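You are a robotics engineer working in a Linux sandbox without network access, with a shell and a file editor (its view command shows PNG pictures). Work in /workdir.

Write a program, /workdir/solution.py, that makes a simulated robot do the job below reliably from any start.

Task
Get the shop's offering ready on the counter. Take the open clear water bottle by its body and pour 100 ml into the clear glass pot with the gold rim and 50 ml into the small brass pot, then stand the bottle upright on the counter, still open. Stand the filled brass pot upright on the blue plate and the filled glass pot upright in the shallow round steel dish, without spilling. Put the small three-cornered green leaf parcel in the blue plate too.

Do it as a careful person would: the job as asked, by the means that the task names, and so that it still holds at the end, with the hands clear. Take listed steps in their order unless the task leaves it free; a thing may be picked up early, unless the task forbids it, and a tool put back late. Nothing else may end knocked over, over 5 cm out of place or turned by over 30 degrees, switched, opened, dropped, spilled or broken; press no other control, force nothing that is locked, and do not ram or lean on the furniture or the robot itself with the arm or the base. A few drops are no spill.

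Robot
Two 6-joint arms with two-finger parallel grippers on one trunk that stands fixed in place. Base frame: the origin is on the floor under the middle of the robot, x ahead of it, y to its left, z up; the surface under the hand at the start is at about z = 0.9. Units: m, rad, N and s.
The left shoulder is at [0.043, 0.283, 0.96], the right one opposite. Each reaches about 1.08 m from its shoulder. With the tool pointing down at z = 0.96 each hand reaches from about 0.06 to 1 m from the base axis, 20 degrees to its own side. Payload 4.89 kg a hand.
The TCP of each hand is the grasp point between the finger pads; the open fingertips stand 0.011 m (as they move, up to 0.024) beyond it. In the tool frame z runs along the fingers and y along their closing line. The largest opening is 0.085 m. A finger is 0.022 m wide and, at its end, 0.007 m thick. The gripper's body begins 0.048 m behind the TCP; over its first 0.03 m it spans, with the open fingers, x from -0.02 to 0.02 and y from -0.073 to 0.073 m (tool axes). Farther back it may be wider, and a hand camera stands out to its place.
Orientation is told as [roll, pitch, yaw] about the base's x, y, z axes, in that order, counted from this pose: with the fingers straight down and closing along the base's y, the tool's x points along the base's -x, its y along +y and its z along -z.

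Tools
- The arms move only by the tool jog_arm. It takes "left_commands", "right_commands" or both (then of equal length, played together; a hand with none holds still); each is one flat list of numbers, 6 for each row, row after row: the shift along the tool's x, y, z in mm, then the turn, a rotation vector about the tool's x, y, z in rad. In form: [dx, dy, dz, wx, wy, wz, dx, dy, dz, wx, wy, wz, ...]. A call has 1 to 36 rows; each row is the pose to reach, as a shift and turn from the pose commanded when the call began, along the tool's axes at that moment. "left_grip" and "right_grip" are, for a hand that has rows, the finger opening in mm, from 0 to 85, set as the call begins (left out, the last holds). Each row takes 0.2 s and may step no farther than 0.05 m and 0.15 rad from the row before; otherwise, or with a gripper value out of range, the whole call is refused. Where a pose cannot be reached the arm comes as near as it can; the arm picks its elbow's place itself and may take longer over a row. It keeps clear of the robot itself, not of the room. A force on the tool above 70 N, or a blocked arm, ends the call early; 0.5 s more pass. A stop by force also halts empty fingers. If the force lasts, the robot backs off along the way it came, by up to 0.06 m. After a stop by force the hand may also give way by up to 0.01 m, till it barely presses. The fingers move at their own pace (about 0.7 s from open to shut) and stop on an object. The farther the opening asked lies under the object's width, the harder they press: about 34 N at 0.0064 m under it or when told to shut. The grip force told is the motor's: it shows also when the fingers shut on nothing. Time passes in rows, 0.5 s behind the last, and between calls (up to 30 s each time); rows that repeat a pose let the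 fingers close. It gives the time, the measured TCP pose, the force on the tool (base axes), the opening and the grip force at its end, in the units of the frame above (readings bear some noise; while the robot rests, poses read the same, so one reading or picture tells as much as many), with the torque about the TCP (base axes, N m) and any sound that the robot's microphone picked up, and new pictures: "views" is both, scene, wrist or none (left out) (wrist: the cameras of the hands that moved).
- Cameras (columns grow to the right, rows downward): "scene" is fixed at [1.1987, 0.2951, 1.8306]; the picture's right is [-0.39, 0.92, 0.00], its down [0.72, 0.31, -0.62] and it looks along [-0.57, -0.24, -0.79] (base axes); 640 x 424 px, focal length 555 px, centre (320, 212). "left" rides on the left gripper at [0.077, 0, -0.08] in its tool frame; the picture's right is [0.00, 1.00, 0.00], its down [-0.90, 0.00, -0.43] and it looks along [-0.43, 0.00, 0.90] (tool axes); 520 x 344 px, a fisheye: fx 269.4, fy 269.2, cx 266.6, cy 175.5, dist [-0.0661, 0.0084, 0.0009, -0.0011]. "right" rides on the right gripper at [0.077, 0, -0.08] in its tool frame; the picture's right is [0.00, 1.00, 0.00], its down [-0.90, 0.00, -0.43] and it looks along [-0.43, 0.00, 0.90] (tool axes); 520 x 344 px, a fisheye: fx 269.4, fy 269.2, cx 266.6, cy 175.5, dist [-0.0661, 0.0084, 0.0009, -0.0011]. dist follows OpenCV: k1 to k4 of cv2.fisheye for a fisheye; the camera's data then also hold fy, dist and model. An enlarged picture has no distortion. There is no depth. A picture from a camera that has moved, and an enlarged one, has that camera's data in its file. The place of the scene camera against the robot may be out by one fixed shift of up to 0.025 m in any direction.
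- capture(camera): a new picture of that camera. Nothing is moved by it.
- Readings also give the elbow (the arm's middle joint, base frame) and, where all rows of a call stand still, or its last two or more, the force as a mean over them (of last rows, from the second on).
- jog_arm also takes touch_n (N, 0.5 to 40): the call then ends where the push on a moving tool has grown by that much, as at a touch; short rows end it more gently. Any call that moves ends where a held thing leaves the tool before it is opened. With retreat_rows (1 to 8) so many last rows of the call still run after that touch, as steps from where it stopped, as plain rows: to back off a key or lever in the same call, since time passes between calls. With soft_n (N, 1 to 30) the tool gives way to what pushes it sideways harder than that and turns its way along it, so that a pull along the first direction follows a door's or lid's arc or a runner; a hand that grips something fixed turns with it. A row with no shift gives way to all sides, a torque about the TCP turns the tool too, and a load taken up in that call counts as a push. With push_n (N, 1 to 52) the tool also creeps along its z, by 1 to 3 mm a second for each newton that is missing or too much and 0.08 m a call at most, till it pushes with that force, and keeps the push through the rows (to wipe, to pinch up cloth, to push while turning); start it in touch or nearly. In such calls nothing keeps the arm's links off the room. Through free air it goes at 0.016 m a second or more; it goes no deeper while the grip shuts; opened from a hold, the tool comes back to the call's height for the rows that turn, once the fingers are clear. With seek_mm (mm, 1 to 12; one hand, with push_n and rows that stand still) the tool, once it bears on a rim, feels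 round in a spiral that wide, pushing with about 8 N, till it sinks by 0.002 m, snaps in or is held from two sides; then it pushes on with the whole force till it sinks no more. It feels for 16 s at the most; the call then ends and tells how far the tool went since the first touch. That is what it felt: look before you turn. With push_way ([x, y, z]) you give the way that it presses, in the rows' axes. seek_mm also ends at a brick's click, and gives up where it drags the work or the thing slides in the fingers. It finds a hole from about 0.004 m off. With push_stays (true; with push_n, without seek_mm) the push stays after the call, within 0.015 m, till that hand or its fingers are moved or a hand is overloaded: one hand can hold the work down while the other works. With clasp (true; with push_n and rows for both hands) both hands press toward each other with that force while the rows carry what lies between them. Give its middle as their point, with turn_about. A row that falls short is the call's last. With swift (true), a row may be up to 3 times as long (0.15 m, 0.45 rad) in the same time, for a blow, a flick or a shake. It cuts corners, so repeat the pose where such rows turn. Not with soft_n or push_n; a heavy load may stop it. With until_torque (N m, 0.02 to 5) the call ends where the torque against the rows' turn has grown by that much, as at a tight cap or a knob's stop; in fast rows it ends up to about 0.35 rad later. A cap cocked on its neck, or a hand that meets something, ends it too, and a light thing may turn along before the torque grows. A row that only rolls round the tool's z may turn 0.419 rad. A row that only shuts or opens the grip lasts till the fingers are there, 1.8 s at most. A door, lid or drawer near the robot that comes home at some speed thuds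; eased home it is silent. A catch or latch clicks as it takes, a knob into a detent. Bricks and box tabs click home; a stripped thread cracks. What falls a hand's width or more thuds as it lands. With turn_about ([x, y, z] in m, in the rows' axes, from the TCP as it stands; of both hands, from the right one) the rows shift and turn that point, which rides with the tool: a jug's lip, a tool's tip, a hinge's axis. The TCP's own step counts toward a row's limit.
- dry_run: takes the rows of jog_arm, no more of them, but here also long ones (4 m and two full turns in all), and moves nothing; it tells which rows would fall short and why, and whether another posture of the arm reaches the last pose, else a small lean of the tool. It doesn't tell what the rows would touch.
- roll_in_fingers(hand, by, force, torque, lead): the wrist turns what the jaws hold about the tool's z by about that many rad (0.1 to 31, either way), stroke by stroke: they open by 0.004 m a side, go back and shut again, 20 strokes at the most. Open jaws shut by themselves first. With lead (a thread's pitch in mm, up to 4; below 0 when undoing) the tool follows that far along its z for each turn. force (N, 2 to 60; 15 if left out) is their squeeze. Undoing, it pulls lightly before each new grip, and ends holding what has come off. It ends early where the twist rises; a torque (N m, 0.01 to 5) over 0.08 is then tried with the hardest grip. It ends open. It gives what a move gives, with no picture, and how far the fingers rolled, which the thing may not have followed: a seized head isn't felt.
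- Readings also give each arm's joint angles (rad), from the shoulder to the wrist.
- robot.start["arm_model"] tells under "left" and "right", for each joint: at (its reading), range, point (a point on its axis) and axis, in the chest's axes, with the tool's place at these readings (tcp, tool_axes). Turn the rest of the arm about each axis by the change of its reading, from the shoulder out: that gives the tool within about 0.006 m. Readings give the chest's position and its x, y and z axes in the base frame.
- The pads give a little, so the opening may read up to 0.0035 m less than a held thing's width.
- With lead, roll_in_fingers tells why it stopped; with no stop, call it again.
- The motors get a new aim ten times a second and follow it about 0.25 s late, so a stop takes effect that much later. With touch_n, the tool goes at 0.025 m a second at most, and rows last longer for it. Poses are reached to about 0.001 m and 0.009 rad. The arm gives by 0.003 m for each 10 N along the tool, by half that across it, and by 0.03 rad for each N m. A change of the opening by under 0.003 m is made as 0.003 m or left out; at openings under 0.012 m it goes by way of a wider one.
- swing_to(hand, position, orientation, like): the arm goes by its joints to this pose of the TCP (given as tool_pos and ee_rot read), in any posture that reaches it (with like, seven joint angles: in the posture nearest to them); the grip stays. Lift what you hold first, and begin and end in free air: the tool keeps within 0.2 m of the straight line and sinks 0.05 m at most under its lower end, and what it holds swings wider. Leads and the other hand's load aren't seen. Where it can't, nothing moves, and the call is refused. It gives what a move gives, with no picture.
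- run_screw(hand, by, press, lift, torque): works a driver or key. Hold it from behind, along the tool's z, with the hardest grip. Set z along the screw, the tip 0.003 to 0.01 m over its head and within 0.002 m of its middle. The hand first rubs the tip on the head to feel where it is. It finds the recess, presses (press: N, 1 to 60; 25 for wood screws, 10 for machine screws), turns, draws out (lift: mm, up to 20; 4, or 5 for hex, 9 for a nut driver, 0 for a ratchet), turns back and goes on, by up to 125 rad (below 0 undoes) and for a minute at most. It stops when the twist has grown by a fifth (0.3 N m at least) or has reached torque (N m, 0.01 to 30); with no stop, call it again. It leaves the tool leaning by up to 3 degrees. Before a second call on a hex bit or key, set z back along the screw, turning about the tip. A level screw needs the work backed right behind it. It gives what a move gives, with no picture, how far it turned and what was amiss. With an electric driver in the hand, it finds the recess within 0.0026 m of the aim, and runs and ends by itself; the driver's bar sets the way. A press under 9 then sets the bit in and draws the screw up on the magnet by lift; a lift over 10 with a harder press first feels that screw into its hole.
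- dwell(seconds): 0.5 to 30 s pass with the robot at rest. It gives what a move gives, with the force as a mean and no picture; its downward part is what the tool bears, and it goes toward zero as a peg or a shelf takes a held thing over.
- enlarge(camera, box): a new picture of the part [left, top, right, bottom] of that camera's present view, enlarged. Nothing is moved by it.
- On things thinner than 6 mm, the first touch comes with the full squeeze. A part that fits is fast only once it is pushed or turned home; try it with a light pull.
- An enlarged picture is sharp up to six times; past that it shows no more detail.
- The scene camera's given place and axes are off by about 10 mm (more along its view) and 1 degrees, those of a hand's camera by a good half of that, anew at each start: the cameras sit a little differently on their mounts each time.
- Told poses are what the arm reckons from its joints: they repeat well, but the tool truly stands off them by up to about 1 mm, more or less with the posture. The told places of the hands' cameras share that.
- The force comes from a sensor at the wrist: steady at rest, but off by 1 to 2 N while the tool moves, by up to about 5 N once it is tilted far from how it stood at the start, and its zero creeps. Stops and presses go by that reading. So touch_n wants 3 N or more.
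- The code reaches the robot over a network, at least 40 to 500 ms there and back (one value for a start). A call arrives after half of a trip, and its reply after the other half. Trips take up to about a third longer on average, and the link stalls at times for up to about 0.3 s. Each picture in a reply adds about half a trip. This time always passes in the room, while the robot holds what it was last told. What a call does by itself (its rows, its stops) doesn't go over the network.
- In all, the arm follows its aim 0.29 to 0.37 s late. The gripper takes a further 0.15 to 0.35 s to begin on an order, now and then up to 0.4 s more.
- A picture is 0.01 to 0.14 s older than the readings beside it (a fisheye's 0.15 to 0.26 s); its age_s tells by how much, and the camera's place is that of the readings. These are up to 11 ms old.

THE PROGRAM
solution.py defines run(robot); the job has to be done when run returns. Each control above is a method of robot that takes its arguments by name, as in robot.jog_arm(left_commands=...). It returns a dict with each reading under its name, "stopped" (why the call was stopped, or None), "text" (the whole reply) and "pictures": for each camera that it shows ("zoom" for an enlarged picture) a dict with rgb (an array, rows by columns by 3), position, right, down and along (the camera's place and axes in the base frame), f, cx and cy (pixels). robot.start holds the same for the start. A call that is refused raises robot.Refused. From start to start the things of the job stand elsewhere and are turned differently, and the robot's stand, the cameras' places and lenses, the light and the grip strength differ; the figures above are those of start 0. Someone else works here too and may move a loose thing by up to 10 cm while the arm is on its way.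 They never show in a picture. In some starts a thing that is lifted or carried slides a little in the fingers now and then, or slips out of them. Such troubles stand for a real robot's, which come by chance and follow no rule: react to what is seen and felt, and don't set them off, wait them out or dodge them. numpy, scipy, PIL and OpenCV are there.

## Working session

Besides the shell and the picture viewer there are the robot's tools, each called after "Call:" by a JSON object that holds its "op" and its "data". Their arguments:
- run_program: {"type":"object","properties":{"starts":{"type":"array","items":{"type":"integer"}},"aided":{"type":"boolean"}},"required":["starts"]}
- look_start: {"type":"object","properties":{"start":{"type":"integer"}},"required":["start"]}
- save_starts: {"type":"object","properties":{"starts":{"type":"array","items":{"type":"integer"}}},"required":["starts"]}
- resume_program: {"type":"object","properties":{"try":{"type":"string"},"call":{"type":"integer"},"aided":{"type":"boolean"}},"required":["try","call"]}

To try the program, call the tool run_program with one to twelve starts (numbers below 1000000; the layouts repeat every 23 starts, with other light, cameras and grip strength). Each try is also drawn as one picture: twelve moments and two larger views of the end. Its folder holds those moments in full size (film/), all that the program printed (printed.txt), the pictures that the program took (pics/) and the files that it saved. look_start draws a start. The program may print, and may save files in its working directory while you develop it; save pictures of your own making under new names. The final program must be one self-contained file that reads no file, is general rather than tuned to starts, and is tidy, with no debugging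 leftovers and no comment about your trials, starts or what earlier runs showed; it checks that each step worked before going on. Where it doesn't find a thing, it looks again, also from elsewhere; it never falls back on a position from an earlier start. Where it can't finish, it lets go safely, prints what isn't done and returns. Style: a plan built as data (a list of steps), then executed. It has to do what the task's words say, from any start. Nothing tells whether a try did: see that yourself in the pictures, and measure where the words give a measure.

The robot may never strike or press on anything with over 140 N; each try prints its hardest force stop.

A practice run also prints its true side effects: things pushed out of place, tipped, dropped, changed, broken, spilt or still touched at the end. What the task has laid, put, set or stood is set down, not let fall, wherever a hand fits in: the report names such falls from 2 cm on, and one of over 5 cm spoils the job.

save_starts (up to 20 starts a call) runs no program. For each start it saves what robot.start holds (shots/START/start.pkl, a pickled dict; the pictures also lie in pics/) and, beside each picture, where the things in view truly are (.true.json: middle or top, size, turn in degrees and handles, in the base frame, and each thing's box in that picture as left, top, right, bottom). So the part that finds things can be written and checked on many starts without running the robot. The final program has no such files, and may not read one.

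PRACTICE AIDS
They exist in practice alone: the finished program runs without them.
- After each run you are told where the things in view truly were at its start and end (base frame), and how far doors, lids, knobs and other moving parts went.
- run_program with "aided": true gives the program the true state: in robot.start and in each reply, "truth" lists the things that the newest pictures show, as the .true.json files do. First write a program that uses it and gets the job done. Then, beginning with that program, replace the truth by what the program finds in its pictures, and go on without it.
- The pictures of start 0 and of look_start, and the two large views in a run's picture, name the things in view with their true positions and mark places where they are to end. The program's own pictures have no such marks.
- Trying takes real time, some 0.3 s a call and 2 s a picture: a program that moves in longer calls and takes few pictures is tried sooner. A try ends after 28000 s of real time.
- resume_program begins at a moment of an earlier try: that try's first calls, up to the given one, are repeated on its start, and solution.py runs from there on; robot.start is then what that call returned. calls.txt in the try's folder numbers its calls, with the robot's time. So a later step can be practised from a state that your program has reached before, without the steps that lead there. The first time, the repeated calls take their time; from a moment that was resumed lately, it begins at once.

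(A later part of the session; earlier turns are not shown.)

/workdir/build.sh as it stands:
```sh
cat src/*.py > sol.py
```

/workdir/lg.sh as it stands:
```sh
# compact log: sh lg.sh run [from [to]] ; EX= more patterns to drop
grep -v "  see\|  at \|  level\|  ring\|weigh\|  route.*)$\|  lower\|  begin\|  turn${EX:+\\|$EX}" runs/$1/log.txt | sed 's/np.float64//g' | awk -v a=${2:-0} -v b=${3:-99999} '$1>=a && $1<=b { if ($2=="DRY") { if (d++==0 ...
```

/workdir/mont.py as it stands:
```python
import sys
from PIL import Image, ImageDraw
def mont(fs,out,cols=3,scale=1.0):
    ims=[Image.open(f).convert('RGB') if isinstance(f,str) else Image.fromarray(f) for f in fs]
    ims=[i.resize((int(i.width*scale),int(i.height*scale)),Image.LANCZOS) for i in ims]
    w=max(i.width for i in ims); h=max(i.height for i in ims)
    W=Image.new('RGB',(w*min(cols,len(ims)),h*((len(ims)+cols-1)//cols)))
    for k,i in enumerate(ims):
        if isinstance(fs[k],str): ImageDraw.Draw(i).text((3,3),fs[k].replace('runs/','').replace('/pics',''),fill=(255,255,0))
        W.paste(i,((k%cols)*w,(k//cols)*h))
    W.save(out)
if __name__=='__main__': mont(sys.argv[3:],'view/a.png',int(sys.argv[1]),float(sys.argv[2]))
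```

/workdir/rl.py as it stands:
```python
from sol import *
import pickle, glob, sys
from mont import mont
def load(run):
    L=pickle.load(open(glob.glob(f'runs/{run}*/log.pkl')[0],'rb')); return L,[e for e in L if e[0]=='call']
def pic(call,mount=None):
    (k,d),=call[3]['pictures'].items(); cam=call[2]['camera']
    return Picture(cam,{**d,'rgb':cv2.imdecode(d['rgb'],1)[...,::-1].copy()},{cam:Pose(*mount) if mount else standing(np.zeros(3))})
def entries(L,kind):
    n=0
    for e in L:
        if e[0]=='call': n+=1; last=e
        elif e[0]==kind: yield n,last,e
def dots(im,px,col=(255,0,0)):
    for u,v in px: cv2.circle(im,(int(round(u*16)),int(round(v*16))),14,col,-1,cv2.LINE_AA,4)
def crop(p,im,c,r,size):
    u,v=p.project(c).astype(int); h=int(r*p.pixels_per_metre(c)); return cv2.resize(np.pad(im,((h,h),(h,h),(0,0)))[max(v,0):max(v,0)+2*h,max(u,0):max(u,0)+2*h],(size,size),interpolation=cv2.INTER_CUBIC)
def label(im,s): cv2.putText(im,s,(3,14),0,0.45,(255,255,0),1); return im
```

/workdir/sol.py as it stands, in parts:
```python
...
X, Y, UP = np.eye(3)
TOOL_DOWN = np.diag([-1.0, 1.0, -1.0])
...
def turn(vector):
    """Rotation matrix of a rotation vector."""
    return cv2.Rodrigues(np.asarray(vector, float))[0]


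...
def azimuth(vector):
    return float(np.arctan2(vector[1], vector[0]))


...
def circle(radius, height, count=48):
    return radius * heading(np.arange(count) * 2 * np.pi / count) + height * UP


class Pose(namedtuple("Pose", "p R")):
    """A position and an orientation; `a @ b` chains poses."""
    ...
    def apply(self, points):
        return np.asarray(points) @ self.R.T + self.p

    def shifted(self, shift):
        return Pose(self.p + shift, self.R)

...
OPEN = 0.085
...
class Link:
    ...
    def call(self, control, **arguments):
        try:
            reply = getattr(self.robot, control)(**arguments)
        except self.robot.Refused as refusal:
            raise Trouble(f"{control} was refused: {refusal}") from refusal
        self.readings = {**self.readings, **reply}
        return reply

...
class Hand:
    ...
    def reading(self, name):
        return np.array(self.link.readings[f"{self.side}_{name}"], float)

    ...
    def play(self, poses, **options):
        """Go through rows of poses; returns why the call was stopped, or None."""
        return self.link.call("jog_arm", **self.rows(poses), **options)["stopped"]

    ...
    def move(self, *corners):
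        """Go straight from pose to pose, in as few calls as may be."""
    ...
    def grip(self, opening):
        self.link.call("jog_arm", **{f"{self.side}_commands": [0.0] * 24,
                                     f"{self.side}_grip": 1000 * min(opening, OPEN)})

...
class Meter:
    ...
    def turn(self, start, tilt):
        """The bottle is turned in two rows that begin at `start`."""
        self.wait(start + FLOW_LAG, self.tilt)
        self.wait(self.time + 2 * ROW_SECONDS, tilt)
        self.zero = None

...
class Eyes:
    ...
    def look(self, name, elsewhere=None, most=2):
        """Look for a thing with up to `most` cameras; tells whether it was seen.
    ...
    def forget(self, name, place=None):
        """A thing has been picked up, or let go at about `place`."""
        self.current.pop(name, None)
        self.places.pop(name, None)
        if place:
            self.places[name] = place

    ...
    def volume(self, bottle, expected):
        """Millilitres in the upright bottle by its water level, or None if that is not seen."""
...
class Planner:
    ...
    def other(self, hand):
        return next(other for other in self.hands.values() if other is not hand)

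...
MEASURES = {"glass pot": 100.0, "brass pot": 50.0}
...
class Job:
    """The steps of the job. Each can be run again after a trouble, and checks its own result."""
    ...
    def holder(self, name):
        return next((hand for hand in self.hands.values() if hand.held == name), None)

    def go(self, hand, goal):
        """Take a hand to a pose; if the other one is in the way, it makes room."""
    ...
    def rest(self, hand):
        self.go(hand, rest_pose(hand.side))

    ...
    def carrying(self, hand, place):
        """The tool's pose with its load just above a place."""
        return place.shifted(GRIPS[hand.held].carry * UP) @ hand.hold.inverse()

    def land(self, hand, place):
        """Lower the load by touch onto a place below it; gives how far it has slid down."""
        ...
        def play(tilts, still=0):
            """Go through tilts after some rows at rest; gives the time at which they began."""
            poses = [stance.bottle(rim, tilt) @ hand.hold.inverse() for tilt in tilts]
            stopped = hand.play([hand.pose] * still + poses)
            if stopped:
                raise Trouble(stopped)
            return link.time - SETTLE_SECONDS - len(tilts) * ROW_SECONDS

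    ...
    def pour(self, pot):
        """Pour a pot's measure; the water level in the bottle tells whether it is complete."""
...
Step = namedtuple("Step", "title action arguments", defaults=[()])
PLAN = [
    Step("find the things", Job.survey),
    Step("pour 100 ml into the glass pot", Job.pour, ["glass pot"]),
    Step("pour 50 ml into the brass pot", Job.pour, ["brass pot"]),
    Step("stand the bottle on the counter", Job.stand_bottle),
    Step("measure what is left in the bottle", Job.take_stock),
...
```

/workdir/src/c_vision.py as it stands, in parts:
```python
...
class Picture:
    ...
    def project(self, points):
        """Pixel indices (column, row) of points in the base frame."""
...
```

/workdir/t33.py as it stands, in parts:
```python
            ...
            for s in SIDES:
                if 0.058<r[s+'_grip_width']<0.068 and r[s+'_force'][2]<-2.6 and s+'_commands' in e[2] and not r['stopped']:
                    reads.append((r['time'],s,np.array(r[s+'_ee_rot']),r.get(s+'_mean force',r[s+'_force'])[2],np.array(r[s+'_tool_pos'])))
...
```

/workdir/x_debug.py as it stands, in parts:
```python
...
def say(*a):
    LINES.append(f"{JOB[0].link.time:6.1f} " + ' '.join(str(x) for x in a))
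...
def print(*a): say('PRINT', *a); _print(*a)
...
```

```bash
cd /workdir && cat > t34.py <<'E'
from rl import *
# all readings with the bottle upright in the hand: force against the level volume, run by run
for f in sorted(glob.glob('runs/01[56]_start*/log.pkl'))[1:9]:
    L=pickle.load(open(f,'rb')); out=[]; side=None; t=0
    txt=open(f.replace('pkl','txt')).read().splitlines()
    t0,side=[(float(l.split()[0]),l.split()[2]) for l in txt if 'SEIZED' in l and 'bottle' in l][0]
    t1=[float(l.split()[0]) for l in txt if 'STEP stand the brass' in l][0]
    for e in L:
        if e[0]=='call' and e[1]=='jog_arm':
            r=e[3]; t=r['time']
            if t0-14<t<t1 and side+'_commands' in e[2]:
                R=Rotation.from_euler('xyz',r[side+'_ee_rot']).as_matrix()@TOOL_DOWN
                if abs(R[2,1])<.1: out.append(f"{r.get(side+'_mean force',r[side+'_force'])[2]:.2f}")
                elif out and out[-1]!='|': out.append('|')
        if e[0]=='volume' and e[1]: out.append(f'[{e[1]*.00981:.2f}]')
    print(f[5:18],' '.join(out))
E
python3 t34.py; python3 - <<'E'
import sys; sys.argv=['x']
from rl import *
L,C=load('016_start1006')
print([c[3]['text'] for c in C if c[1]=='dwell'][3]); print([c[3]['text'] for c in C if c[1]=='jog_arm'][20])
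E
```

```text
015_start1002 [5.29] -0.15 0.70 0.20 0.37 -6.00 -5.00 -5.00 -5.20 [5.30] | -4.10 -4.30 -4.00 [4.42] | -4.00 -4.00 -4.10 [4.32] -3.90 -3.80 -3.40 [4.30] | -3.20 -3.20 -3.10 [3.83] -4.30 -4.50 -2.20 0.21
015_start1003 [5.28] -0.57 1.30 0.80 1.11 -5.00 -8.20 -8.30 -9.30 -9.50 -8.90 [5.29] | -8.00 -7.70 -7.70 [4.37] | -7.70 -7.50 -7.70 [4.34] -9.30 -9.20 -9.30 [4.34] | -8.80 -8.80 -8.90 [3.89] | -8.50 -8.50 -8.20 [3.82] -5.90 -6.10 -4.80 -2.21
015_start1004 [4.38] 0.21 3.30 3.70 3.45 -2.60 -5.30 -4.90 -5.00 -5.30 [4.37] | -4.70 -4.50 -4.10 [3.43] | -4.30 -4.40 -3.70 [3.38] -1.70 -1.60 -1.80 [3.31] | -1.30 -1.10 -1.10 [2.81] 0.00 -0.70 0.10 2.86
015_start1005 [4.97] -0.12 -2.30 -2.10 -1.77 -8.20 -6.90 -6.90 -7.30 [4.92] | -5.40 -5.30 -5.20 [4.15] | -5.40 -5.30 -5.60 [3.98] | -6.00 -5.80 -5.50 [3.96] -4.70 -4.70 -4.70 [3.95] | -3.60 -3.80 -4.30 [3.55] | -3.60 -3.80 -3.70 [3.45] -5.20 -4.80 -4.50 -1.61
015_start1006 [5.13] 0.04 -1.00 -1.50 -1.24 -7.20 -6.10 -6.70 -6.40 [5.14] | -5.50 -5.30 -5.50 [4.18] -5.30 -5.40 -5.50 [4.23] | -4.80 -4.40 -4.30 [3.79] | -4.70 -4.30 -4.80 [3.76] -5.10 -5.50 -4.60 -1.75
015_start1007 [5.62] 0.15 -0.70 -0.40 0.04 -7.70 -7.20 -7.70 -7.80 [5.62] | -6.80 -6.70 -6.50 [4.73] | -6.70 -6.70 -6.20 [4.67] -6.50 -6.40 -6.50 [4.70] | -6.30 -6.30 -6.20 [4.29] | -5.80 -5.90 -5.90 [4.26] | -5.40 -6.00 -5.80 [4.27] -5.10 -5.20 -3.20 -0.58
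015_start1008 [4.47] -0.45 -0.70 -0.50 -0.46 -6.00 -7.30 -7.40 -7.00 [4.43] | -5.90 -6.50 -6.50 [3.52] | -5.90 -6.40 -6.60 [3.47] -6.00 -6.30 -6.70 [3.51] | -5.60 -5.70 -5.90 [3.03] -5.00 -4.90 -4.10 -1.82
015_start1009 [5.57] 0.31 -2.50 -2.80 -2.47 -8.70 -5.30 -5.70 -5.40 [5.59] | -4.40 -5.00 -5.00 [4.61] -4.80 -4.70 -5.00 [4.58] | -4.10 -3.90 -4.30 [4.07] -6.00 -5.80 -4.70 -1.63
time: 108.1
left_tool_pos: [0.5332, 0.098, 1.2735]
left_ee_rot: [-0.007, -0.922, -1.562]
left_force: [-0.2, -0.5, -0.4]
left_mean force: [-0.09, -0.75, -0.36]
left_moment: [-0.03, -0.05, 0.02]
left_grip_width: 0.0852
left_grip_force: 0.0
left_joint angles: [-0.009, -0.044, 0.0, 1.52, 1.464, 0.649, -1.583]
left_elbow: [0.0419, 0.413, 1.3851]
right_tool_pos: [0.426, -0.2377, 0.9846]
right_ee_rot: [1.531, -0.098, 0.386]
right_force: [0.4, -1.2, -6.8]
right_mean force: [0.5, -1.17, -6.78]
right_moment: [0.15, 0.04, 0.02]
right_grip_width: 0.0636
right_grip_force: 21.3
right_joint angles: [-0.389, 0.346, 0.0, 1.97, 0.803, 0.771, -1.627]
right_elbow: [0.1959, -0.468, 1.3601]
chest position: [0.0002, -0.0001, 0.96]
chest axes: [[1.0, 0.0, -0.0001], [0.0, 1.0, 0.0], [0.0001, 0.0, 1.0]]
time: 116.2
left_tool_pos: [0.5332, 0.0979, 1.2735]
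left_ee_rot: [-0.007, -0.922, -1.562]
left_force: [0.2, -0.7, -0.5]
left_moment: [-0.03, -0.02, -0.02]
left_grip_width: 0.0852
left_grip_force: 0.0
left_joint angles: [-0.009, -0.044, 0.0, 1.52, 1.464, 0.649, -1.581]
left_elbow: [0.0419, 0.413, 1.3851]
right_tool_pos: [0.4267, -0.2391, 0.986]
right_ee_rot: [1.541, -0.07, 0.379]
right_force: [0.4, -1.0, -6.8]
right_moment: [0.19, 0.1, 0.01]
right_grip_width: 0.0636
right_grip_force: 21.7
right_joint angles: [-0.393, 0.349, 0.0, 1.969, 0.789, 0.77, -1.611]
right_elbow: [0.1969, -0.4689, 1.359]
right joints allow a turn about the tool's z of: [4.538, -1.396]
chest position: [0.0002, -0.0002, 0.96]
chest axes: [[1.0, 0.0, -0.0001], [0.0, 1.0, 0.0001], [0.0001, -0.0001, 1.0]]
```

```bash
cd /workdir
cat > exp8.py <<'E'

def weigh_cycles(job, count):
    hand = job.holder("bottle")
    job.rest(job.planner.other(hand))
    place = hand.origin._replace(R=turn(azimuth(hand.load.R @ X) * UP))
    if not hasattr(job, 'spot'): job.spot = place
    place = job.spot
    job.go(hand, job.carrying(hand, place))
    def read():
        out = []
        for k in range(3):
            here = hand.pose
            hand.play([here.shifted(0.002 * UP), here.shifted(0.002 * UP), here, here])
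            job.link.call("dwell", seconds=1.0); job.link.call("dwell", seconds=1.0)
            out.append(hand.reading("mean force")[2])
        return out
    W = []
    for k in range(count):
        held = read()
        job.land(hand, place); hand.grip(OPEN)
        free = read()
        if k in (0, count - 1):
            hand.held = None; job.eyes.forget("bottle", hand.load); job.eyes.look("bottle")
            say('STANDING', job.eyes.volume(job.places["bottle"], job.volume)); job.eyes.forget("bottle"); hand.held = "bottle"
        hand.grip(0.0); hand.move(job.carrying(hand, place))
        W.append(np.mean(free) - np.mean(held)); say('CYCLE', np.round(held, 2), np.round(free, 2))
    say('WEIGHT', np.mean(W).round(3), (np.std(W) / np.sqrt(count)).round(3), job.volume)

def more(job):
    MEASURES["glass pot"] = 165.0
    job.pour("glass pot")

PLAN[1:] = [Step("take", Job.take_bottle), Step("weigh", weigh_cycles, [14]), PLAN[1], PLAN[2], Step("more", more), Step("weigh", weigh_cycles, [14]), PLAN[3]]
E
sh build.sh && cat sol.py x_debug.py exp8.py > solution.py && python3 -c "import solution"
```

```text
(no output)
```

Call:
{"op": "run_program", "data": {"starts": [1002,1004,1007,1008]}}

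```text
start 1002: the program ran to its end; ended at 1372 s after 948 calls; force stops 0; side effects: none; picture: runs/017_start1002/film.png
truly, at the start (base frame, m): water bottle middle [0.569, -0.066, 1.041], turned 10.0 degrees; glass pot middle [0.527, -0.198, 0.934], turned -20.0 degrees; brass pot middle [0.505, 0.201, 0.93], turned 7.0 degrees; counter top top [0.773, 0.051, 0.9], turned -90.0 degrees; blue plate middle [0.598, 0.418, 0.913], turned 100.0 degrees; parts dish middle [0.529, -0.375, 0.911], turned 70.0 degrees; leaf parcel middle [0.663, 0.051, 0.91], turned -166.0 degrees
truly, at the end (base frame, m): water bottle middle [0.551, -0.031, 1.041], turned 2.0 degrees; glass pot middle [0.527, -0.198, 0.934], turned -20.0 degrees; brass pot middle [0.505, 0.201, 0.93], turned 6.0 degrees; counter top top [0.773, 0.051, 0.9], turned -90.0 degrees; blue plate middle [0.598, 0.418, 0.913], turned 100.0 degrees; parts dish middle [0.529, -0.375, 0.911], turned 70.0 degrees; leaf parcel middle [0.663, 0.051, 0.91], turned -166.0 degrees; bottle cap middle [0.72, -0.05, 0.908], turned -90.0 degrees; crumpled tissue middle [0.815, 0.028, 0.912], its own corners [[0.836, 0.099, 0.911], [0.881, 0.079, 0.914], [0.789, -0.038, 0.9], [0.769, -0.044, 0.91]], 20% lying open; pen middle [0.86, -0.16, 0.904], turned -145.0 degrees
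truly, parts that move: small silver reel rotor turns from 0 (shut) to 360 (open) degrees: -0 at the start, -0 to -0 on the way, -0 at the end; small silver reel bail turns from 0 (shut) to 118 (open) degrees: -0 at the start, -0 to -0 on the way, -0 at the end; bronze reel bail turns from 0 (shut) to 118 (open) degrees: -0 at the start, -0 to -0 on the way, -0 at the end; large silver reel bail turns from 0 (shut) to 118 (open) degrees: -0 at the start, -0 to -0 on the way, -0 at the end; large silver reel rotor turns from 0 (shut) to 360 (open) degrees: 0 at the start, 0 to 0 on the way, 0 at the end; medium silver reel rotor turns from 0 (shut) to 360 (open) degrees: -0 at the start, -0 to -0 on the way, -0 at the end; medium silver reel bail turns from 0 (shut) to 118 (open) degrees: -0 at the start, -0 to -0 on the way, -0 at the end; small silver reel crank turns from 0 (shut) to 360 (open) degrees: -0 at the start, -0 to -0 on the way, -0 at the end
Done

start 1004: the program ran to its end; ended at 1348 s after 889 calls; force stops 0; side effects: none; picture: runs/017_start1004/film.png
truly, at the start (base frame, m): water bottle middle [0.543, -0.081, 1.041], turned -126.0 degrees; glass pot middle [0.566, -0.234, 0.934], turned -127.0 degrees; brass pot middle [0.538, 0.045, 0.93], turned 116.0 degrees; counter top top [0.773, 0.0, 0.9], turned -90.0 degrees; blue plate middle [0.552, 0.528, 0.913], turned 46.0 degrees; parts dish middle [0.478, -0.506, 0.911], turned -2.0 degrees; leaf parcel middle [0.576, 0.258, 0.91], turned 144.0 degrees; bottle cap middle [0.72, -0.1, 0.908], turned -90.0 degrees
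truly, at the end (base frame, m): water bottle middle [0.684, -0.062, 1.041], turned -149.0 degrees; glass pot middle [0.566, -0.234, 0.934], turned -127.0 degrees; brass pot middle [0.538, 0.045, 0.93], turned 116.0 degrees; counter top top [0.773, 0.0, 0.9], turned -90.0 degrees; blue plate middle [0.552, 0.528, 0.913], turned 46.0 degrees; parts dish middle [0.478, -0.506, 0.911], turned -2.0 degrees; leaf parcel middle [0.576, 0.258, 0.91], turned 144.0 degrees; bottle cap middle [0.72, -0.1, 0.908], turned -90.0 degrees; crumpled tissue middle [0.815, -0.023, 0.912], its own corners [[0.836, 0.048, 0.911], [0.881, 0.029, 0.914], [0.789, -0.089, 0.9], [0.769, -0.094, 0.91]], 20% lying open; medium silver reel middle [0.88, 0.051, 0.943], turned -129.0 degrees; medium silver reel rotor middle [0.911, 0.041, 0.953], turned to -0.0 degrees (shut 0.0, open 360.0); medium silver reel spool middle [0.916, 0.054, 0.97], turned -129.0 degrees; medium silver reel drag knob middle [0.923, 0.069, 0.99], turned -129.0 degrees; large silver reel bail middle [0.898, -0.09, 0.996], turned to -0.0 degrees (shut 0.0, open 118.0); torn tissue scrap middle [0.882, 0.17, 0.906], its own corners [[0.854, 0.158, 0.902], [0.889, 0.145, 0.9], [0.898, 0.176, 0.902], [0.879, 0.198, 0.9]], 64% lying open; medium silver reel bail middle [0.938, 0.042, 0.979], turned to -0.0 degrees (shut 0.0, open 118.0)
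truly, parts that move: bronze reel bail turns from 0 (shut) to 118 (open) degrees: -0 at the start, -0 to -0 on the way, -0 at the end; bronze reel rotor turns from 0 (shut) to 360 (open) degrees: -0 at the start, -0 to -0 on the way, -0 at the end; small silver reel bail turns from 0 (shut) to 118 (open) degrees: -0 at the start, -0 to -0 on the way, -0 at the end; large silver reel bail turns from 0 (shut) to 118 (open) degrees: -0 at the start, -0 to -0 on the way, -0 at the end; medium silver reel rotor turns from 0 (shut) to 360 (open) degrees: -0 at the start, -0 to -0 on the way, -0 at the end; large silver reel rotor turns from 0 (shut) to 360 (open) degrees: 0 at the start, 0 to 0 on the way, 0 at the end; medium silver reel bail turns from 0 (shut) to 118 (open) degrees: -0 at the start, -0 to -0 on the way, -0 at the end
Done

start 1007: the program ran to its end; ended at 1322 s after 873 calls; force stops 0; side effects: none; picture: runs/017_start1007/film.png
truly, at the start (base frame, m): water bottle middle [0.612, -0.145, 1.041], turned -27.0 degrees; glass pot middle [0.475, -0.238, 0.934], turned 12.0 degrees; brass pot middle [0.508, -0.012, 0.93], turned -83.0 degrees; counter top top [0.773, 0.0, 0.9], turned -90.0 degrees; blue plate middle [0.518, 0.531, 0.913], turned -35.0 degrees; parts dish middle [0.583, -0.366, 0.911], turned -94.0 degrees; leaf parcel middle [0.672, 0.072, 0.91], turned 152.0 degrees
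truly, at the end (base frame, m): water bottle middle [0.687, -0.176, 1.041], turned 11.0 degrees; glass pot middle [0.475, -0.238, 0.934], turned 12.0 degrees; brass pot middle [0.508, -0.012, 0.93], turned -83.0 degrees; counter top top [0.773, 0.0, 0.9], turned -90.0 degrees; blue plate middle [0.518, 0.531, 0.913], turned -35.0 degrees; parts dish middle [0.583, -0.366, 0.911], turned -94.0 degrees; leaf parcel middle [0.672, 0.072, 0.91], turned 152.0 degrees; bottle cap middle [0.72, -0.1, 0.908], turned -90.0 degrees; crumpled tissue middle [0.815, -0.023, 0.912], its own corners [[0.836, 0.048, 0.911], [0.881, 0.029, 0.914], [0.789, -0.089, 0.9], [0.769, -0.094, 0.91]], 20% lying open; large silver reel bail middle [0.898, -0.09, 0.996], turned to -0.0 degrees (shut 0.0, open 118.0); pen middle [0.86, -0.21, 0.904], turned -145.0 degrees; large silver reel middle [0.887, -0.1, 0.951], turned -115.0 degrees; large silver reel spool middle [0.925, -0.085, 0.982], turned -115.0 degrees; large silver reel drag knob middle [0.927, -0.066, 1.005], turned -115.0 degrees; medium silver reel middle [0.88, 0.051, 0.943], turned -129.0 degrees; medium silver reel rotor middle [0.911, 0.041, 0.953], turned to -0.0 degrees (shut 0.0, open 360.0)
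truly, parts that move: bronze reel bail turns from 0 (shut) to 118 (open) degrees: -0 at the start, -0 to -0 on the way, -0 at the end; bronze reel rotor turns from 0 (shut) to 360 (open) degrees: -0 at the start, -0 to -0 on the way, -0 at the end; small silver reel bail turns from 0 (shut) to 118 (open) degrees: -0 at the start, -0 to -0 on the way, -0 at the end; small silver reel rotor turns from 0 (shut) to 360 (open) degrees: -0 at the start, -0 to -0 on the way, -0 at the end; large silver reel bail turns from 0 (shut) to 118 (open) degrees: -0 at the start, -0 to -0 on the way, -0 at the end; large silver reel rotor turns from 0 (shut) to 360 (open) degrees: 0 at the start, 0 to 0 on the way, 0 at the end; medium silver reel rotor turns from 0 (shut) to 360 (open) degrees: -0 at the start, -0 to -0 on the way, -0 at the end
Done

start 1008: the program ran to its end; ended at 1407 s after 904 calls; force stops 0; side effects: none; picture: runs/017_start1008/film.png
truly, at the start (base frame, m): water bottle middle [0.693, 0.137, 1.041], turned 56.0 degrees; glass pot middle [0.732, -0.128, 0.934], turned -64.0 degrees; brass pot middle [0.778, 0.245, 0.93], turned 35.0 degrees; counter top top [0.823, 0.1, 0.9], turned -90.0 degrees; blue plate middle [0.609, 0.552, 0.913], turned 18.0 degrees; parts dish middle [0.527, -0.186, 0.911], turned -105.0 degrees; leaf parcel middle [0.551, 0.057, 0.91], turned -112.0 degrees
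truly, at the end (base frame, m): water bottle middle [0.771, 0.072, 1.041], turned 45.0 degrees; glass pot middle [0.732, -0.128, 0.934], turned -64.0 degrees; brass pot middle [0.778, 0.245, 0.93], turned 35.0 degrees; counter top top [0.823, 0.1, 0.9], turned -90.0 degrees; blue plate middle [0.609, 0.552, 0.913], turned 18.0 degrees; parts dish middle [0.527, -0.186, 0.911], turned -105.0 degrees; leaf parcel middle [0.551, 0.057, 0.91], turned -112.0 degrees; bottle cap middle [0.77, 0.0, 0.908], turned -90.0 degrees; crumpled tissue middle [0.865, 0.077, 0.912], its own corners [[0.886, 0.148, 0.911], [0.931, 0.129, 0.914], [0.839, 0.011, 0.9], [0.819, 0.006, 0.91]], 20% lying open; medium silver reel middle [0.93, 0.151, 0.943], turned -129.0 degrees; large silver reel bail middle [0.948, 0.01, 0.996], turned to -0.0 degrees (shut 0.0, open 118.0); medium silver reel spool middle [0.966, 0.154, 0.97], turned -129.0 degrees; medium silver reel rotor middle [0.961, 0.141, 0.953], turned to -0.0 degrees (shut 0.0, open 360.0); medium silver reel drag knob middle [0.973, 0.169, 0.99], turned -129.0 degrees; large silver reel drag knob middle [0.977, 0.034, 1.005], turned -115.0 degrees; medium silver reel bail middle [0.988, 0.142, 0.979], turned to -0.0 degrees (shut 0.0, open 118.0)
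truly, parts that move: medium silver reel rotor turns from 0 (shut) to 360 (open) degrees: -0 at the start, -0 to -0 on the way, -0 at the end; medium silver reel crank turns from 0 (shut) to 360 (open) degrees: -0 at the start, -0 to -0 on the way, -0 at the end; large silver reel bail turns from 0 (shut) to 118 (open) degrees: -0 at the start, -0 to -0 on the way, -0 at the end; medium silver reel bail turns from 0 (shut) to 118 (open) degrees: -0 at the start, -0 to -0 on the way, -0 at the end; large silver reel rotor turns from 0 (shut) to 360 (open) degrees: 0 at the start, 0 to 0 on the way, 0 at the end; small silver reel rotor turns from 0 (shut) to 360 (open) degrees: -0 at the start, -0 to -0 on the way, -0 at the end; small silver reel bail turns from 0 (shut) to 118 (open) degrees: -0 at the start, -0 to -0 on the way, -0 at the end
Done
```

```bash
cd /workdir && for d in runs/017_start*; do echo "== $d"; grep -E 'WEIGHT|STANDING|VOLUME|POURED|GAUGE|PRINT|STOP|SEIZED' $d/log.txt | cut -c1-140; done; grep CYCLE runs/017_start1002/log.txt | head -6
```

```text
== runs/017_start1002
  27.8 VOLUME 538.3493656609702
  55.0 SEIZED right bottle 0.0651 19.6
  89.8 VOLUME 538.6679050362708
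  89.8 STANDING 538.6679050362708
 563.8 VOLUME 538.8099075080847
 563.8 STANDING 538.8099075080847
 568.8 WEIGHT 5.97 0.049 538.3493656609702
 589.1 VOLUME 538.1729001263052
 628.2 VOLUME 442.9540336441138
 628.2   GAUGE 95.2 -> poured 95.0+-2.1 excess -178+-4
 661.0 VOLUME 440.6552746663623
 661.0   GAUGE 97.5 -> poured 97.5+-1.7 excess -195+-10
 661.0 POURED {'glass pot': np.float64(97.49155828597294), 'brass pot': 0.0}
 675.4 VOLUME 445.4346674396363
 705.2 VOLUME 400.61304107879835
 705.2   GAUGE 44.8 -> poured 44.6+-2.1 excess -195+-4
 733.4 VOLUME 397.6016077942164
 733.4   GAUGE 47.8 -> poured 47.8+-1.7 excess -218+-7
 733.4 POURED {'glass pot': np.float64(97.49155828597294), 'brass pot': np.float64(47.84290382472291)}
 747.4 VOLUME 399.14968538276383
 782.5 VOLUME 338.0530603739571
 782.5   GAUGE 61.1 -> poured 61.0+-2.1 excess -223+-4
 809.5 VOLUME 336.7662488295352
 809.5   GAUGE 62.4 -> poured 63.7+-1.8 excess -237+-7
 832.2 VOLUME 333.5556013504711
 832.2   GAUGE 65.6 -> poured 65.9+-1.5 excess -226+-7
 880.6 VOLUME 330.96805087306603
 880.6 STANDING 330.96805087306603
1354.1 VOLUME 333.2537628926579
1354.1 STANDING 333.2537628926579
1359.3 WEIGHT 3.81 0.048 333.27557054119006
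1371.6 PRINT Done
== runs/017_start1004
  30.8 VOLUME 445.462573559292
  59.3 SEIZED left bottle 0.0631 43.7
  95.4 VOLUME 447.0686167924608
  95.4 STANDING 447.0686167924608
 581.6 VOLUME 448.8521282843704
 581.6 STANDING 448.8521282843704
 587.2 WEIGHT 4.903 0.027 445.462573559292
 605.2 VOLUME 439.36994892366954
 640.6 VOLUME 367.3091257860645
 640.6   GAUGE 72.1 -> poured 74.1+-3.4 excess -209+-7
 666.7 VOLUME None
 689.8 VOLUME 331.6436912316298
 689.8   GAUGE 107.7 -> poured 105.7+-2.5 excess -211+-9
 689.8 POURED {'glass pot': np.float64(105.72625769203971), 'brass pot': 0.0}
 704.4 VOLUME 334.6656206402098
 736.4 VOLUME 280.5216044984617
 736.4   GAUGE 54.1 -> poured 52.2+-2.2 excess -230+-7
 736.4 POURED {'glass pot': np.float64(105.72625769203971), 'brass pot': np.float64(52.1502260848598)}
 753.0 VOLUME 275.2715436912352
 784.6 VOLUME 211.03460154930167
 784.6   GAUGE 64.2 -> poured 62.4+-2.8 excess -223+-5
 837.0 VOLUME 227.12837981036242
 837.0 STANDING 227.12837981036242
1325.4 VOLUME 227.769579473897
1325.4 STANDING 227.769579473897
1331.1 WEIGHT 2.697 0.033 212.89442196408967
1346.8 PRINT Done
== runs/017_start1007
  31.2 VOLUME 573.3047799273755
  60.2 SEIZED left bottle 0.0651 21.7
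  96.3 VOLUME 572.3219719966903
  96.3 STANDING 572.3219719966903
 584.7 VOLUME 571.9962141171561
 584.7 STANDING 571.9962141171561
 590.3 WEIGHT 6.311 0.067 573.3047799273755
 609.5 VOLUME 572.841675784566
 647.4 VOLUME 482.43792544175193
 647.4   GAUGE 90.4 -> poured 90.3+-2.3 excess -150+-4
 671.6 VOLUME 474.3783630770301
 671.6   GAUGE 98.5 -> poured 98.4+-1.6 excess -154+-4
 671.6 POURED {'glass pot': np.float64(98.35401028760604), 'brass pot': 0.0}
 686.7 VOLUME 478.1502963610554
 717.1 VOLUME 425.055497136094
 717.1   GAUGE 53.1 -> poured 51.1+-2.1 excess -180+-5
 717.1 POURED {'glass pot': np.float64(98.35401028760604), 'brass pot': np.float64(51.094799224961385)}
 731.6 VOLUME 423.3377954195714
 766.1 VOLUME 358.8313153584356
 766.1   GAUGE 64.5 -> poured 63.7+-2.3 excess -214+-5
 812.2 VOLUME 364.9008093097891
 812.2 STANDING 364.9008093097891
1301.8 VOLUME 364.89521800027507
1301.8 STANDING 364.89521800027507
1307.4 WEIGHT 4.016 0.057 359.60292350147654
1322.0 PRINT Done
== runs/017_start1008
  33.5 VOLUME 457.1967207990016
  65.0 SEIZED left bottle 0.0648 24.4
 102.2 VOLUME 456.663205830893
 102.2 STANDING 456.663205830893
 604.0 VOLUME 455.0306672675279
 604.0 STANDING 455.0306672675279
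 610.0 WEIGHT 4.736 0.251 457.1967207990016
 631.8 VOLUME 450.03215810579536
 670.8 VOLUME 339.0708384648837
 670.8   GAUGE 111.0 -> poured 109.0+-3.2 excess -206+-5
 670.8 POURED {'glass pot': np.float64(108.96131964091165), 'brass pot': 0.0}
 689.0 VOLUME 342.28782934215957
 720.5 VOLUME 295.9631607093862
 720.5   GAUGE 46.3 -> poured 45.9+-2.2 excess -218+-3
 745.1 VOLUME 287.59898442846884
 745.1   GAUGE 54.7 -> poured 52.7+-2.0 excess -230+-5
 745.1 POURED {'glass pot': np.float64(108.96131964091165), 'brass pot': np.float64(52.68884491369073)}
 764.4 VOLUME 295.9631607093862
 802.3 VOLUME None
 830.0 VOLUME None
 880.0 VOLUME 246.32143396776863
 880.0 STANDING 246.32143396776863
1383.2 VOLUME 247.09252796436542
1383.2 STANDING 247.09252796436542
1389.7 WEIGHT 2.107 0.515 241.30762388109815
1404.7 PRINT Done
  95.5 CYCLE [-5.65 -5.47 -5.87] [0.64 0.61 0.61]
 131.7 CYCLE [-5.52 -5.64 -5.57] [0.36 0.7  0.59]
 168.0 CYCLE [-5.39 -5.65 -5.75] [0.47 0.27 0.38]
 204.1 CYCLE [-5.93 -5.17 -5.49] [0.79 0.57 0.31]
 240.2 CYCLE [-5.36 -5.78 -5.57] [0.28 0.53 0.27]
 276.4 CYCLE [-5.84 -5.78 -5.31] [0.14 0.32 0.  ]
```

```bash
cd /workdir && grep -E 'CYCLE|LANDED' runs/017_start1008/log.txt | cut -c1-100 | awk '{printf "%s | ", $0; if(NR%2==0) print ""}' | cut -c1-120; sh lg.sh 017_start1004 590 800; grep -E ' level' runs/017_start1004/log.txt runs/017_start1008/log.txt| cut -c10-
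```

```text
  85.1 LANDED bottle slide -0.1 |  107.9 CYCLE [-5.92 -6.2  -5.79] [-1.04 -1.23 -1.07] | 
 125.4 LANDED bottle slide 0.4 |  146.1 CYCLE [-6.6  -6.14 -6.01] [-1.34 -1.5  -1.5 ] | 
 163.7 LANDED bottle slide 0.6 |  184.6 CYCLE [-6.17 -6.53 -6.35] [-1.9  -1.05 -1.08] | 
 202.2 LANDED bottle slide 0.1 |  223.1 CYCLE [-6.92 -6.26 -6.63] [-1.09 -0.92 -1.06] | 
 240.6 LANDED bottle slide 0.5 |  261.8 CYCLE [-6.38 -5.91 -6.24] [-1.37 -1.11 -1.41] | 
 279.3 LANDED bottle slide 0.1 |  300.1 CYCLE [-6.3  -6.26 -5.99] [-0.95 -0.85 -0.94] | 
 317.5 LANDED bottle slide 0.4 |  339.8 CYCLE [-6.17 -6.09 -6.25] [-1.36 -1.44 -1.41] | 
 356.1 LANDED bottle slide 14.2 |  377.0 CYCLE [-3.54 -2.14 -3.4 ] [-1.67 -1.39 -1.51] | 
 394.6 LANDED bottle slide 0.4 |  415.6 CYCLE [-6.2  -5.83 -6.28] [-1.58 -0.93 -1.5 ] | 
 433.0 LANDED bottle slide 0.6 |  454.2 CYCLE [-6.35 -6.3  -6.11] [-1.2  -1.81 -1.45] | 
 471.7 LANDED bottle slide 0.6 |  492.4 CYCLE [-6.43 -6.38 -6.5 ] [-1.26 -0.99 -0.99] | 
 509.9 LANDED bottle slide 0.7 |  530.6 CYCLE [-6.45 -6.55 -6.66] [-1.69 -1.47 -1.09] | 
 548.1 LANDED bottle slide 0.6 |  569.2 CYCLE [-6.43 -6.34 -6.32] [-1.01 -1.69 -1.03] | 
 586.8 LANDED bottle slide -0.0 |  610.0 CYCLE [-6.2  -6.19 -5.76] [-1.95 -1.38 -1.36] | 
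 862.9 LANDED bottle slide 0.7 |  886.6 CYCLE [-4.84 -4.51 -4.62] [-1.58 -1.51 -1.55] | 
 904.1 LANDED bottle slide 0.5 |  925.5 CYCLE [-4.63 -4.15 -4.33] [-1.36 -1.26 -1.71] | 
 943.1 LANDED bottle slide 0.0 |  964.5 CYCLE [-4.28 -3.83 -3.79] [-1.55 -1.4  -1.45] | 
 982.1 LANDED bottle slide 0.6 | 1003.7 CYCLE [-4.87 -4.9  -4.42] [-1.62 -1.75 -1.87] | 
1020.0 LANDED bottle slide 14.2 | 1041.0 CYCLE [-0.16 -0.73  0.02] [-1.83 -1.81 -1.89] | 
1058.5 LANDED bottle slide 0.2 | 1079.4 CYCLE [-4.31 -4.09 -4.42] [-1.47 -1.53 -1.72] | 
1096.3 LANDED bottle slide 16.3 | 1117.3 CYCLE [0.96 1.74 2.12] [-2.14 -1.78 -1.66] | 
1134.9 LANDED bottle slide -0.0 | 1155.6 CYCLE [-4.59 -4.38 -4.52] [-1.58 -1.6  -1.74] | 
1173.3 LANDED bottle slide -0.6 | 1194.2 CYCLE [-4.4 -4.1 -4.4] [-1.59 -1.39 -1.79] | 
1211.8 LANDED bottle slide 0.4 | 1232.7 CYCLE [-4.11 -4.43 -4.27] [-1.41 -1.57 -1.15] | 
1250.2 LANDED bottle slide 0.2 | 1271.4 CYCLE [-4.7  -4.11 -4.39] [-1.03 -0.99 -1.33] | 
1289.0 LANDED bottle slide -0.0 | 1310.0 CYCLE [-4.21 -4.65 -4.49] [-1.64 -1.65 -1.86] | 
1327.6 LANDED bottle slide -0.0 | 1348.5 CYCLE [-4.84 -4.05 -4.61] [-1.75 -1.69 -1.54] | 
1366.1 LANDED bottle slide 0.8 | 1389.7 CYCLE [-4.37 -4.44 -4.25] [-1.49 -1.02 -1.6 ] | 
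1400.8 LANDED bottle slide -0.4 | 
 600.9 STANCE left glass pot [330. -90.] 0.0
 602.9   hold turn 2.88 ring [ 7.5  0.  -7.6] w 0.062 sd 0.5
 605.2 VOLUME 439.36994892366954
 611.9   hold turn 2.38 ring [  6.1   0.  -10. ] w 0.062 sd 0.5
 632.3   DOSE poured 94.8+-5.7 excess -196+-4
 638.7   hold turn 2.91 ring [ 7.6  0.  -7.5] w 0.062 sd 0.5
 640.6 VOLUME 367.3091257860645
 640.6   GAUGE 72.1 -> poured 74.1+-3.4 excess -209+-7
 647.5   hold turn 2.46 ring [  6.3   0.  -10. ] w 0.062 sd 0.5
 658.2   DOSE poured 96.2+-4.1 excess -214+-4
 664.5   hold turn 2.9 ring [ 7.6  0.  -7.6] w 0.062 sd 0.5
 666.7 VOLUME None
 673.6   hold turn 2.58 ring [  6.6   0.  -10.2] w 0.062 sd 0.5
 681.3   DOSE poured 99.1+-2.1 excess -215+-5
 687.6   hold turn 3.07 ring [ 8.   0.  -7.6] w 0.062 sd 0.5
 689.8 VOLUME 331.6436912316298
 689.8   GAUGE 107.7 -> poured 105.7+-2.5 excess -211+-9
 689.8 POURED {'glass pot': (105.72625769203971), 'brass pot': 0.0}
 689.8 STEP pour 50 ml into the brass pot
 700.3 STANCE left brass pot [  0. -90.] 0.0
 702.4   hold turn 2.89 ring [ 7.5  0.  -8.5] w 0.062 sd 0.6
 704.4 VOLUME 334.6656206402098
 711.2   hold turn 2.4 ring [ 6.2  0.  -9.8] w 0.062 sd 0.4
 728.2   DOSE poured 47.0+-3.9 excess -232+-5
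 734.5   hold turn 2.75 ring [ 7.1  0.  -9.3] w 0.062 sd 0.6
 736.4 VOLUME 280.5216044984617
 736.4   GAUGE 54.1 -> poured 52.2+-2.2 excess -230+-7
 736.4 POURED {'glass pot': (105.72625769203971), 'brass pot': (52.1502260848598)}
 736.4 STEP more
 749.0 STANCE left glass pot [315. -90.] 0.0
 751.0   hold turn 3.14 ring [ 8.2  0.  -7.6] w 0.062 sd 0.5
 753.0 VOLUME 275.2715436912352
 759.9   hold turn 2.68 ring [  6.9   0.  -10.1] w 0.062 sd 0.5
 776.1   DOSE poured 52.9+-5.3 excess -225+-4
 782.7   hold turn 3.09 ring [ 8.1  0.  -7.9] w 0.062 sd 0.5
 784.6 VOLUME 211.03460154930167
 784.6   GAUGE 64.2 -> poured 62.4+-2.8 excess -223+-5
start1004/log.txt:  30.8   level right [0.1404 0.6926] 445.2 #53
start1004/log.txt:  30.8   level left [0.1404 0.5686] 445.2 #54
start1004/log.txt:  30.8   level scene [0.1414 0.7108] 448.4 #55
start1004/log.txt:  95.4   level right [0.1404 0.6892] 445.2 #90
start1004/log.txt:  95.4   level scene [0.1434 0.6097] 454.9 #91
start1004/log.txt: 581.6   level right [0.141  0.6631] 447.2 #380
start1004/log.txt: 581.6   level scene [0.1438 0.6137] 456.2 #381
start1004/log.txt: 605.2   level right [0.1386 0.6058] 439.4 #402
start1004/log.txt: 605.2   level scene [0.1384 0.6271] 438.8 #403
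start1004/log.txt: 640.6   level right [0.1162 0.5296] 367.4 #428
start1004/log.txt: 640.6   level scene [0.116  0.6197] 366.7 #429
start1004/log.txt: 666.7   level right [0.1064 0.5018] 335.9 #446
start1004/log.txt: 666.7   level scene [0.2058 0.4827] 655.0 #447
start1004/log.txt: 689.8   level right [0.1048 0.5145] 330.7 #462
start1004/log.txt: 689.8   level scene [0.1074 0.4926] 339.1 #463
start1004/log.txt: 704.4   level right [0.1062 0.6174] 335.2 #480
start1004/log.txt: 704.4   level scene [0.1054 0.5895] 332.6 #481
start1004/log.txt: 736.4   level right [0.0892 0.6713] 280.5 #504
start1004/log.txt: 736.4   level scene [0.0892 0.606 ] 280.5 #505
start1004/log.txt: 753.0   level right [0.0872 0.476 ] 274.1 #524
start1004/log.txt: 753.0   level scene [0.0906 0.4325] 285.0 #525
start1004/log.txt: 784.6   level right [0.0676 0.4854] 211.0 #546
start1004/log.txt: 784.6   level scene [0.2024 0.4044] 644.6 #547
start1004/log.txt: 837.0   level right [0.0724 0.6128] 226.5 #578
start1004/log.txt: 837.0   level scene [0.0734 0.6514] 229.7 #579
start1004/log.txt:1325.4   level right [0.0726 0.5941] 227.1 #868
start1004/log.txt:1325.4   level scene [0.0736 0.6193] 230.3 #869
start1008/log.txt:  33.5   level left [0.1432 0.5909] 454.2 #55
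start1008/log.txt:  33.5   level right [0.1444 0.5885] 458.1 #56
start1008/log.txt:  33.5   level scene [0.1458 0.7283] 462.6 #57
start1008/log.txt: 102.2   level right [0.1436 0.7025] 455.5 #92
start1008/log.txt: 102.2   level scene [0.1466 0.6417] 465.2 #93
start1008/log.txt: 604.0   level right [0.1434 0.6456] 454.9 #382
start1008/log.txt: 604.0   level scene [0.1438 0.6271] 456.2 #383
start1008/log.txt: 631.8   level right [0.1416 0.6354] 449.1 #407
start1008/log.txt: 631.8   level scene [0.1442 0.4373] 457.5 #408
start1008/log.txt: 670.8   level right [0.1074 0.6459] 339.1 #434
start1008/log.txt: 670.8   level scene [0.2002 0.4085] 637.6 #435
start1008/log.txt: 689.0   level right [0.1084 0.5442] 342.3 #454
start1008/log.txt: 689.0   level scene [0.1068 0.3686] 337.1 #455
start1008/log.txt: 720.5   level right [0.094 0.583] 296.0 #475
start1008/log.txt: 720.5   level scene [0.1408 0.3438] 446.5 #476
start1008/log.txt: 745.1   level right [0.0914 0.56  ] 287.6 #491
start1008/log.txt: 745.1   level scene [0.0928 0.3365] 292.1 #492
start1008/log.txt: 764.4   level right [0.094  0.6645] 296.0 #512
start1008/log.txt: 764.4   level scene [0.1    0.3524] 315.3 #513
start1008/log.txt: 802.3   level left [0.089 0.538] 279.9 #541
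start1008/log.txt: 802.3   level right [0.077  0.6263] 241.3 #542
start1008/log.txt: 802.3   level scene [0.1524 0.3339] 483.8 #543
start1008/log.txt: 830.0   level left [0.0878 0.5331] 276.0 #560
start1008/log.txt: 830.0   level right [0.073  0.5775] 228.4 #561
start1008/log.txt: 830.0   level scene [0.1372 0.3289] 434.9 #562
start1008/log.txt: 880.0   level left [0.078  0.7528] 244.5 #590
start1008/log.txt: 880.0   level right [0.0796 0.6113] 249.6 #591
start1008/log.txt: 880.0   level scene [0.0782 0.6166] 245.1 #592
start1008/log.txt:1383.2   level left [0.0778 0.7535] 243.8 #881
start1008/log.txt:1383.2   level right [0.08   0.6064] 250.9 #882
start1008/log.txt:1383.2   level scene [0.0794 0.6057] 249.0 #883
```

```bash
cd /workdir
sed -n 1,140p src/c_vision.py; cat > t35.py <<'E'
# level pictures with the fitted shoreline: python3 t35.py run n...
from rl import *
L,C=load(sys.argv[1]); ims=[]; want=list(map(int,sys.argv[2:]))
for n,call,e in entries(L,'level'):
    if n in want:
        p=pic(call,e[4]); b=Pose(*e[3]); im=p.rgb.astype(np.uint8).copy(); lev=e[2][0]
        if lev>.19: lev=.09
        dots(im,p.project(circle(.032,0,12)+b.apply(lev*UP)))
        ims.append(label(crop(p,im,b.apply(lev*UP),.05,480),f'{n} {p.camera} {e[2][0]:.4f} q{e[2][1]:.2f}'))
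mont(ims,'view/a.png',4,1)
E
python3 t35.py 017_start1004 380 402 403 428 429 446 462 463 480 504 546 578
```

```text
# ---------------------------------------------------------------------------------------------
# Pictures
# ---------------------------------------------------------------------------------------------

WORK_AREA = (0.34, 0.90, -0.78, 0.78)       # x and y limits of the search
GRID = 0.002
Fit = namedtuple("Fit", "pose quality")


class Picture:
    """A picture with its camera; `mounts` holds each camera's correction of its told pose."""

    def __init__(self, camera, data, mounts):
        self.camera, self.data, self.mounts = camera, data, mounts
        self.rgb = np.asarray(data["rgb"], np.float32)
        axes = np.array([data["right"], data["down"], data["along"]], float).T
        self.told = Pose(np.array(data["position"], float), Rotation.from_matrix(axes).as_matrix())
        self.tints = {}

    @property
    def pose(self):
        return self.told @ self.mounts[self.camera]

    def project(self, points):
        """Pixel indices (column, row) of points in the base frame."""
        data = self.data
        local = self.pose.inverse().apply(points)
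        if data.get("model") == "fisheye":
            off = np.maximum(length(local[..., :2]), 1e-9)
            angle = np.minimum(np.arctan2(off, local[..., 2]), 1.4)
            scale = angle * np.polyval([*data["dist"][::-1], 1.0], angle ** 2) / off
        else:
            scale = 1 / np.maximum(local[..., 2], 1e-3)
        focal = np.array([data["f"], data.get("fy", data["f"])])
        return local[..., :2] * scale[..., None] * focal + [data["cx"] - 0.5, data["cy"] - 0.5]

    def shows(self, points, border=2):
        pixels = self.project(points)
        size = np.array(self.rgb.shape[1::-1])
        return np.all((pixels >= border) & (pixels <= size - 1 - border), -1)

    def pixels_per_metre(self, point):
        steps = self.project(point + 1e-3 * np.eye(3)) - self.project(point)
        return np.linalg.norm(steps, 2) * 1e3

    def tint(self, kind):
        """How well each pixel has the colour of a kind, from 0 to 1."""
        if kind.tint not in self.tints:
            hue, saturation, value = cv2.split(cv2.cvtColor(
                cv2.GaussianBlur(self.rgb, (0, 0), 0.6), cv2.COLOR_RGB2HSV))
            wanted, tolerance, least = kind.tint
            off = np.abs((hue - wanted + 180) % 360 - 180)
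            self.tints[kind.tint] = (ramp(off, 1.5 * tolerance, 0.75 * tolerance)
                                     * ramp(saturation, 0.5 * least, 1.25 * least)
                                     * ramp(value, 10, 22)).astype(np.float32)
        return self.tints[kind.tint]

    @cached_property
    def slopes(self):
        smooth = cv2.GaussianBlur(self.rgb, (0, 0), 1.0)
        return [cv2.Sobel(smooth, -1, dx, 1 - dx) / 8 for dx in (1, 0)]

    def edge_share(self, loops, faint):
        """For each loop of points, the share of it along which runs an edge that is not faint."""
        pixels = self.project(loops)
        along = unit(np.roll(pixels, -1, 1) - np.roll(pixels, 1, 1))[..., None]
        right, down = (sample(slope, pixels) for slope in self.slopes)
        across = length(right * along[:, :, 1] - down * along[:, :, 0])
        beside = length(right * along[:, :, 0] + down * along[:, :, 1])
        plain = across ** 2 / (across ** 2 + 9 * beside ** 2 + faint ** 2)
        return np.mean(plain * self.shows(loops), 1)


def sample(image, pixels):
    pixels = pixels.astype(np.float32)
    return cv2.remap(image, pixels[..., 0], pixels[..., 1], cv2.INTER_LINEAR,
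                     borderMode=cv2.BORDER_REPLICATE)


def level_grid(area, z):
    xs, ys = np.arange(area[0], area[1], GRID), np.arange(area[2], area[3], GRID)
    return np.stack(np.broadcast_arrays(xs[:, None], ys[None, :], z), -1)


def ring_mean(image, inner, outer, order=0):
    """Mean over a ring round each grid cell; order 2 keeps the radial part of a direction field."""
    reach = int(outer / GRID) + 1
    x, y = np.mgrid[-reach:reach + 1, -reach:reach + 1] * GRID
    ring = (np.hypot(x, y) >= inner) & (np.hypot(x, y) <= outer)
    kernel = ring * np.exp(-1j * order * np.arctan2(y, x)) / ring.sum()
    mean = cv2.filter2D(np.real(image).astype(np.float32), -1, kernel.real)
    if order:
        mean -= cv2.filter2D(np.imag(image).astype(np.float32), -1, kernel.imag)
    return mean


def likeness(picture, name, grid):
    """How much each cell of a level grid looks like the middle of a thing's mark."""
    kind = KINDS[name]
    radius = kind.mark[0]
    pixels, shown = picture.project(grid), picture.shows(grid)
    blur = 0.4 * GRID * picture.pixels_per_metre(grid.mean((0, 1)))

    def flat(image):
        return sample(cv2.GaussianBlur(image, (0, 0), blur), pixels)

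    if kind.tint is None:
        slope_x, slope_y = np.gradient(np.log(flat(picture.rgb.mean(2)) + 20))
        slope = (slope_x + 1j * slope_y) * shown
        edges = slope ** 2 / (np.abs(slope) ** 2 + 0.04 ** 2)
        plate = flat(picture.tint(KINDS["plate"]))
        return (ring_mean(edges, radius - 0.008, radius + 0.002, 2)
                - ring_mean(plate, radius, radius + 0.02))
    tint = flat(picture.tint(kind)) * shown
    if kind.band:
        half = max(kind.band, 0.002)
        return (ring_mean(tint, radius - half, radius + half) - ring_mean(tint, 0, 0.55 * radius)
                - ring_mean(tint, radius + 2.5 * half, radius + 5 * half))
    inner = 0.65 * radius if name == "plate" else 0.0
    outer = 1.15 * radius if name == "plate" else kind.radius + 0.004
    return ring_mean(tint, inner, 0.95 * radius) - ring_mean(tint, outer, outer + 0.015)


def candidates(pictures, name, area, foot_z=COUNTER_Z, slack=0.0, count=3):
    """Likely places of a thing, best first; the pictures may disagree by `slack`."""
    kind = KINDS[name]
    grid = level_grid(np.add(area, (kind.radius + 0.02) * np.array([-1, 1, -1, 1])),
                      foot_z + kind.mark[1])
    scores = [np.maximum(likeness(picture, name, grid), 0) for picture in pictures]
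    spread = 2 * int(slack / GRID) + 1
    total = np.mean([maximum_filter(score, spread) + 0.2 * score for score in scores], 0)
    total *= np.all((grid[..., :2] >= area[::2]) & (grid[..., :2] <= area[1::2]), -1)
    places = []
    while len(places) < count and total.max() > 0.04:
        best = grid.reshape(-1, 3)[total.argmax()]
        places.append(best - kind.middle)
        total[length(grid - best) < kind.mark[0] + 2 * slack] = 0
    return places
```

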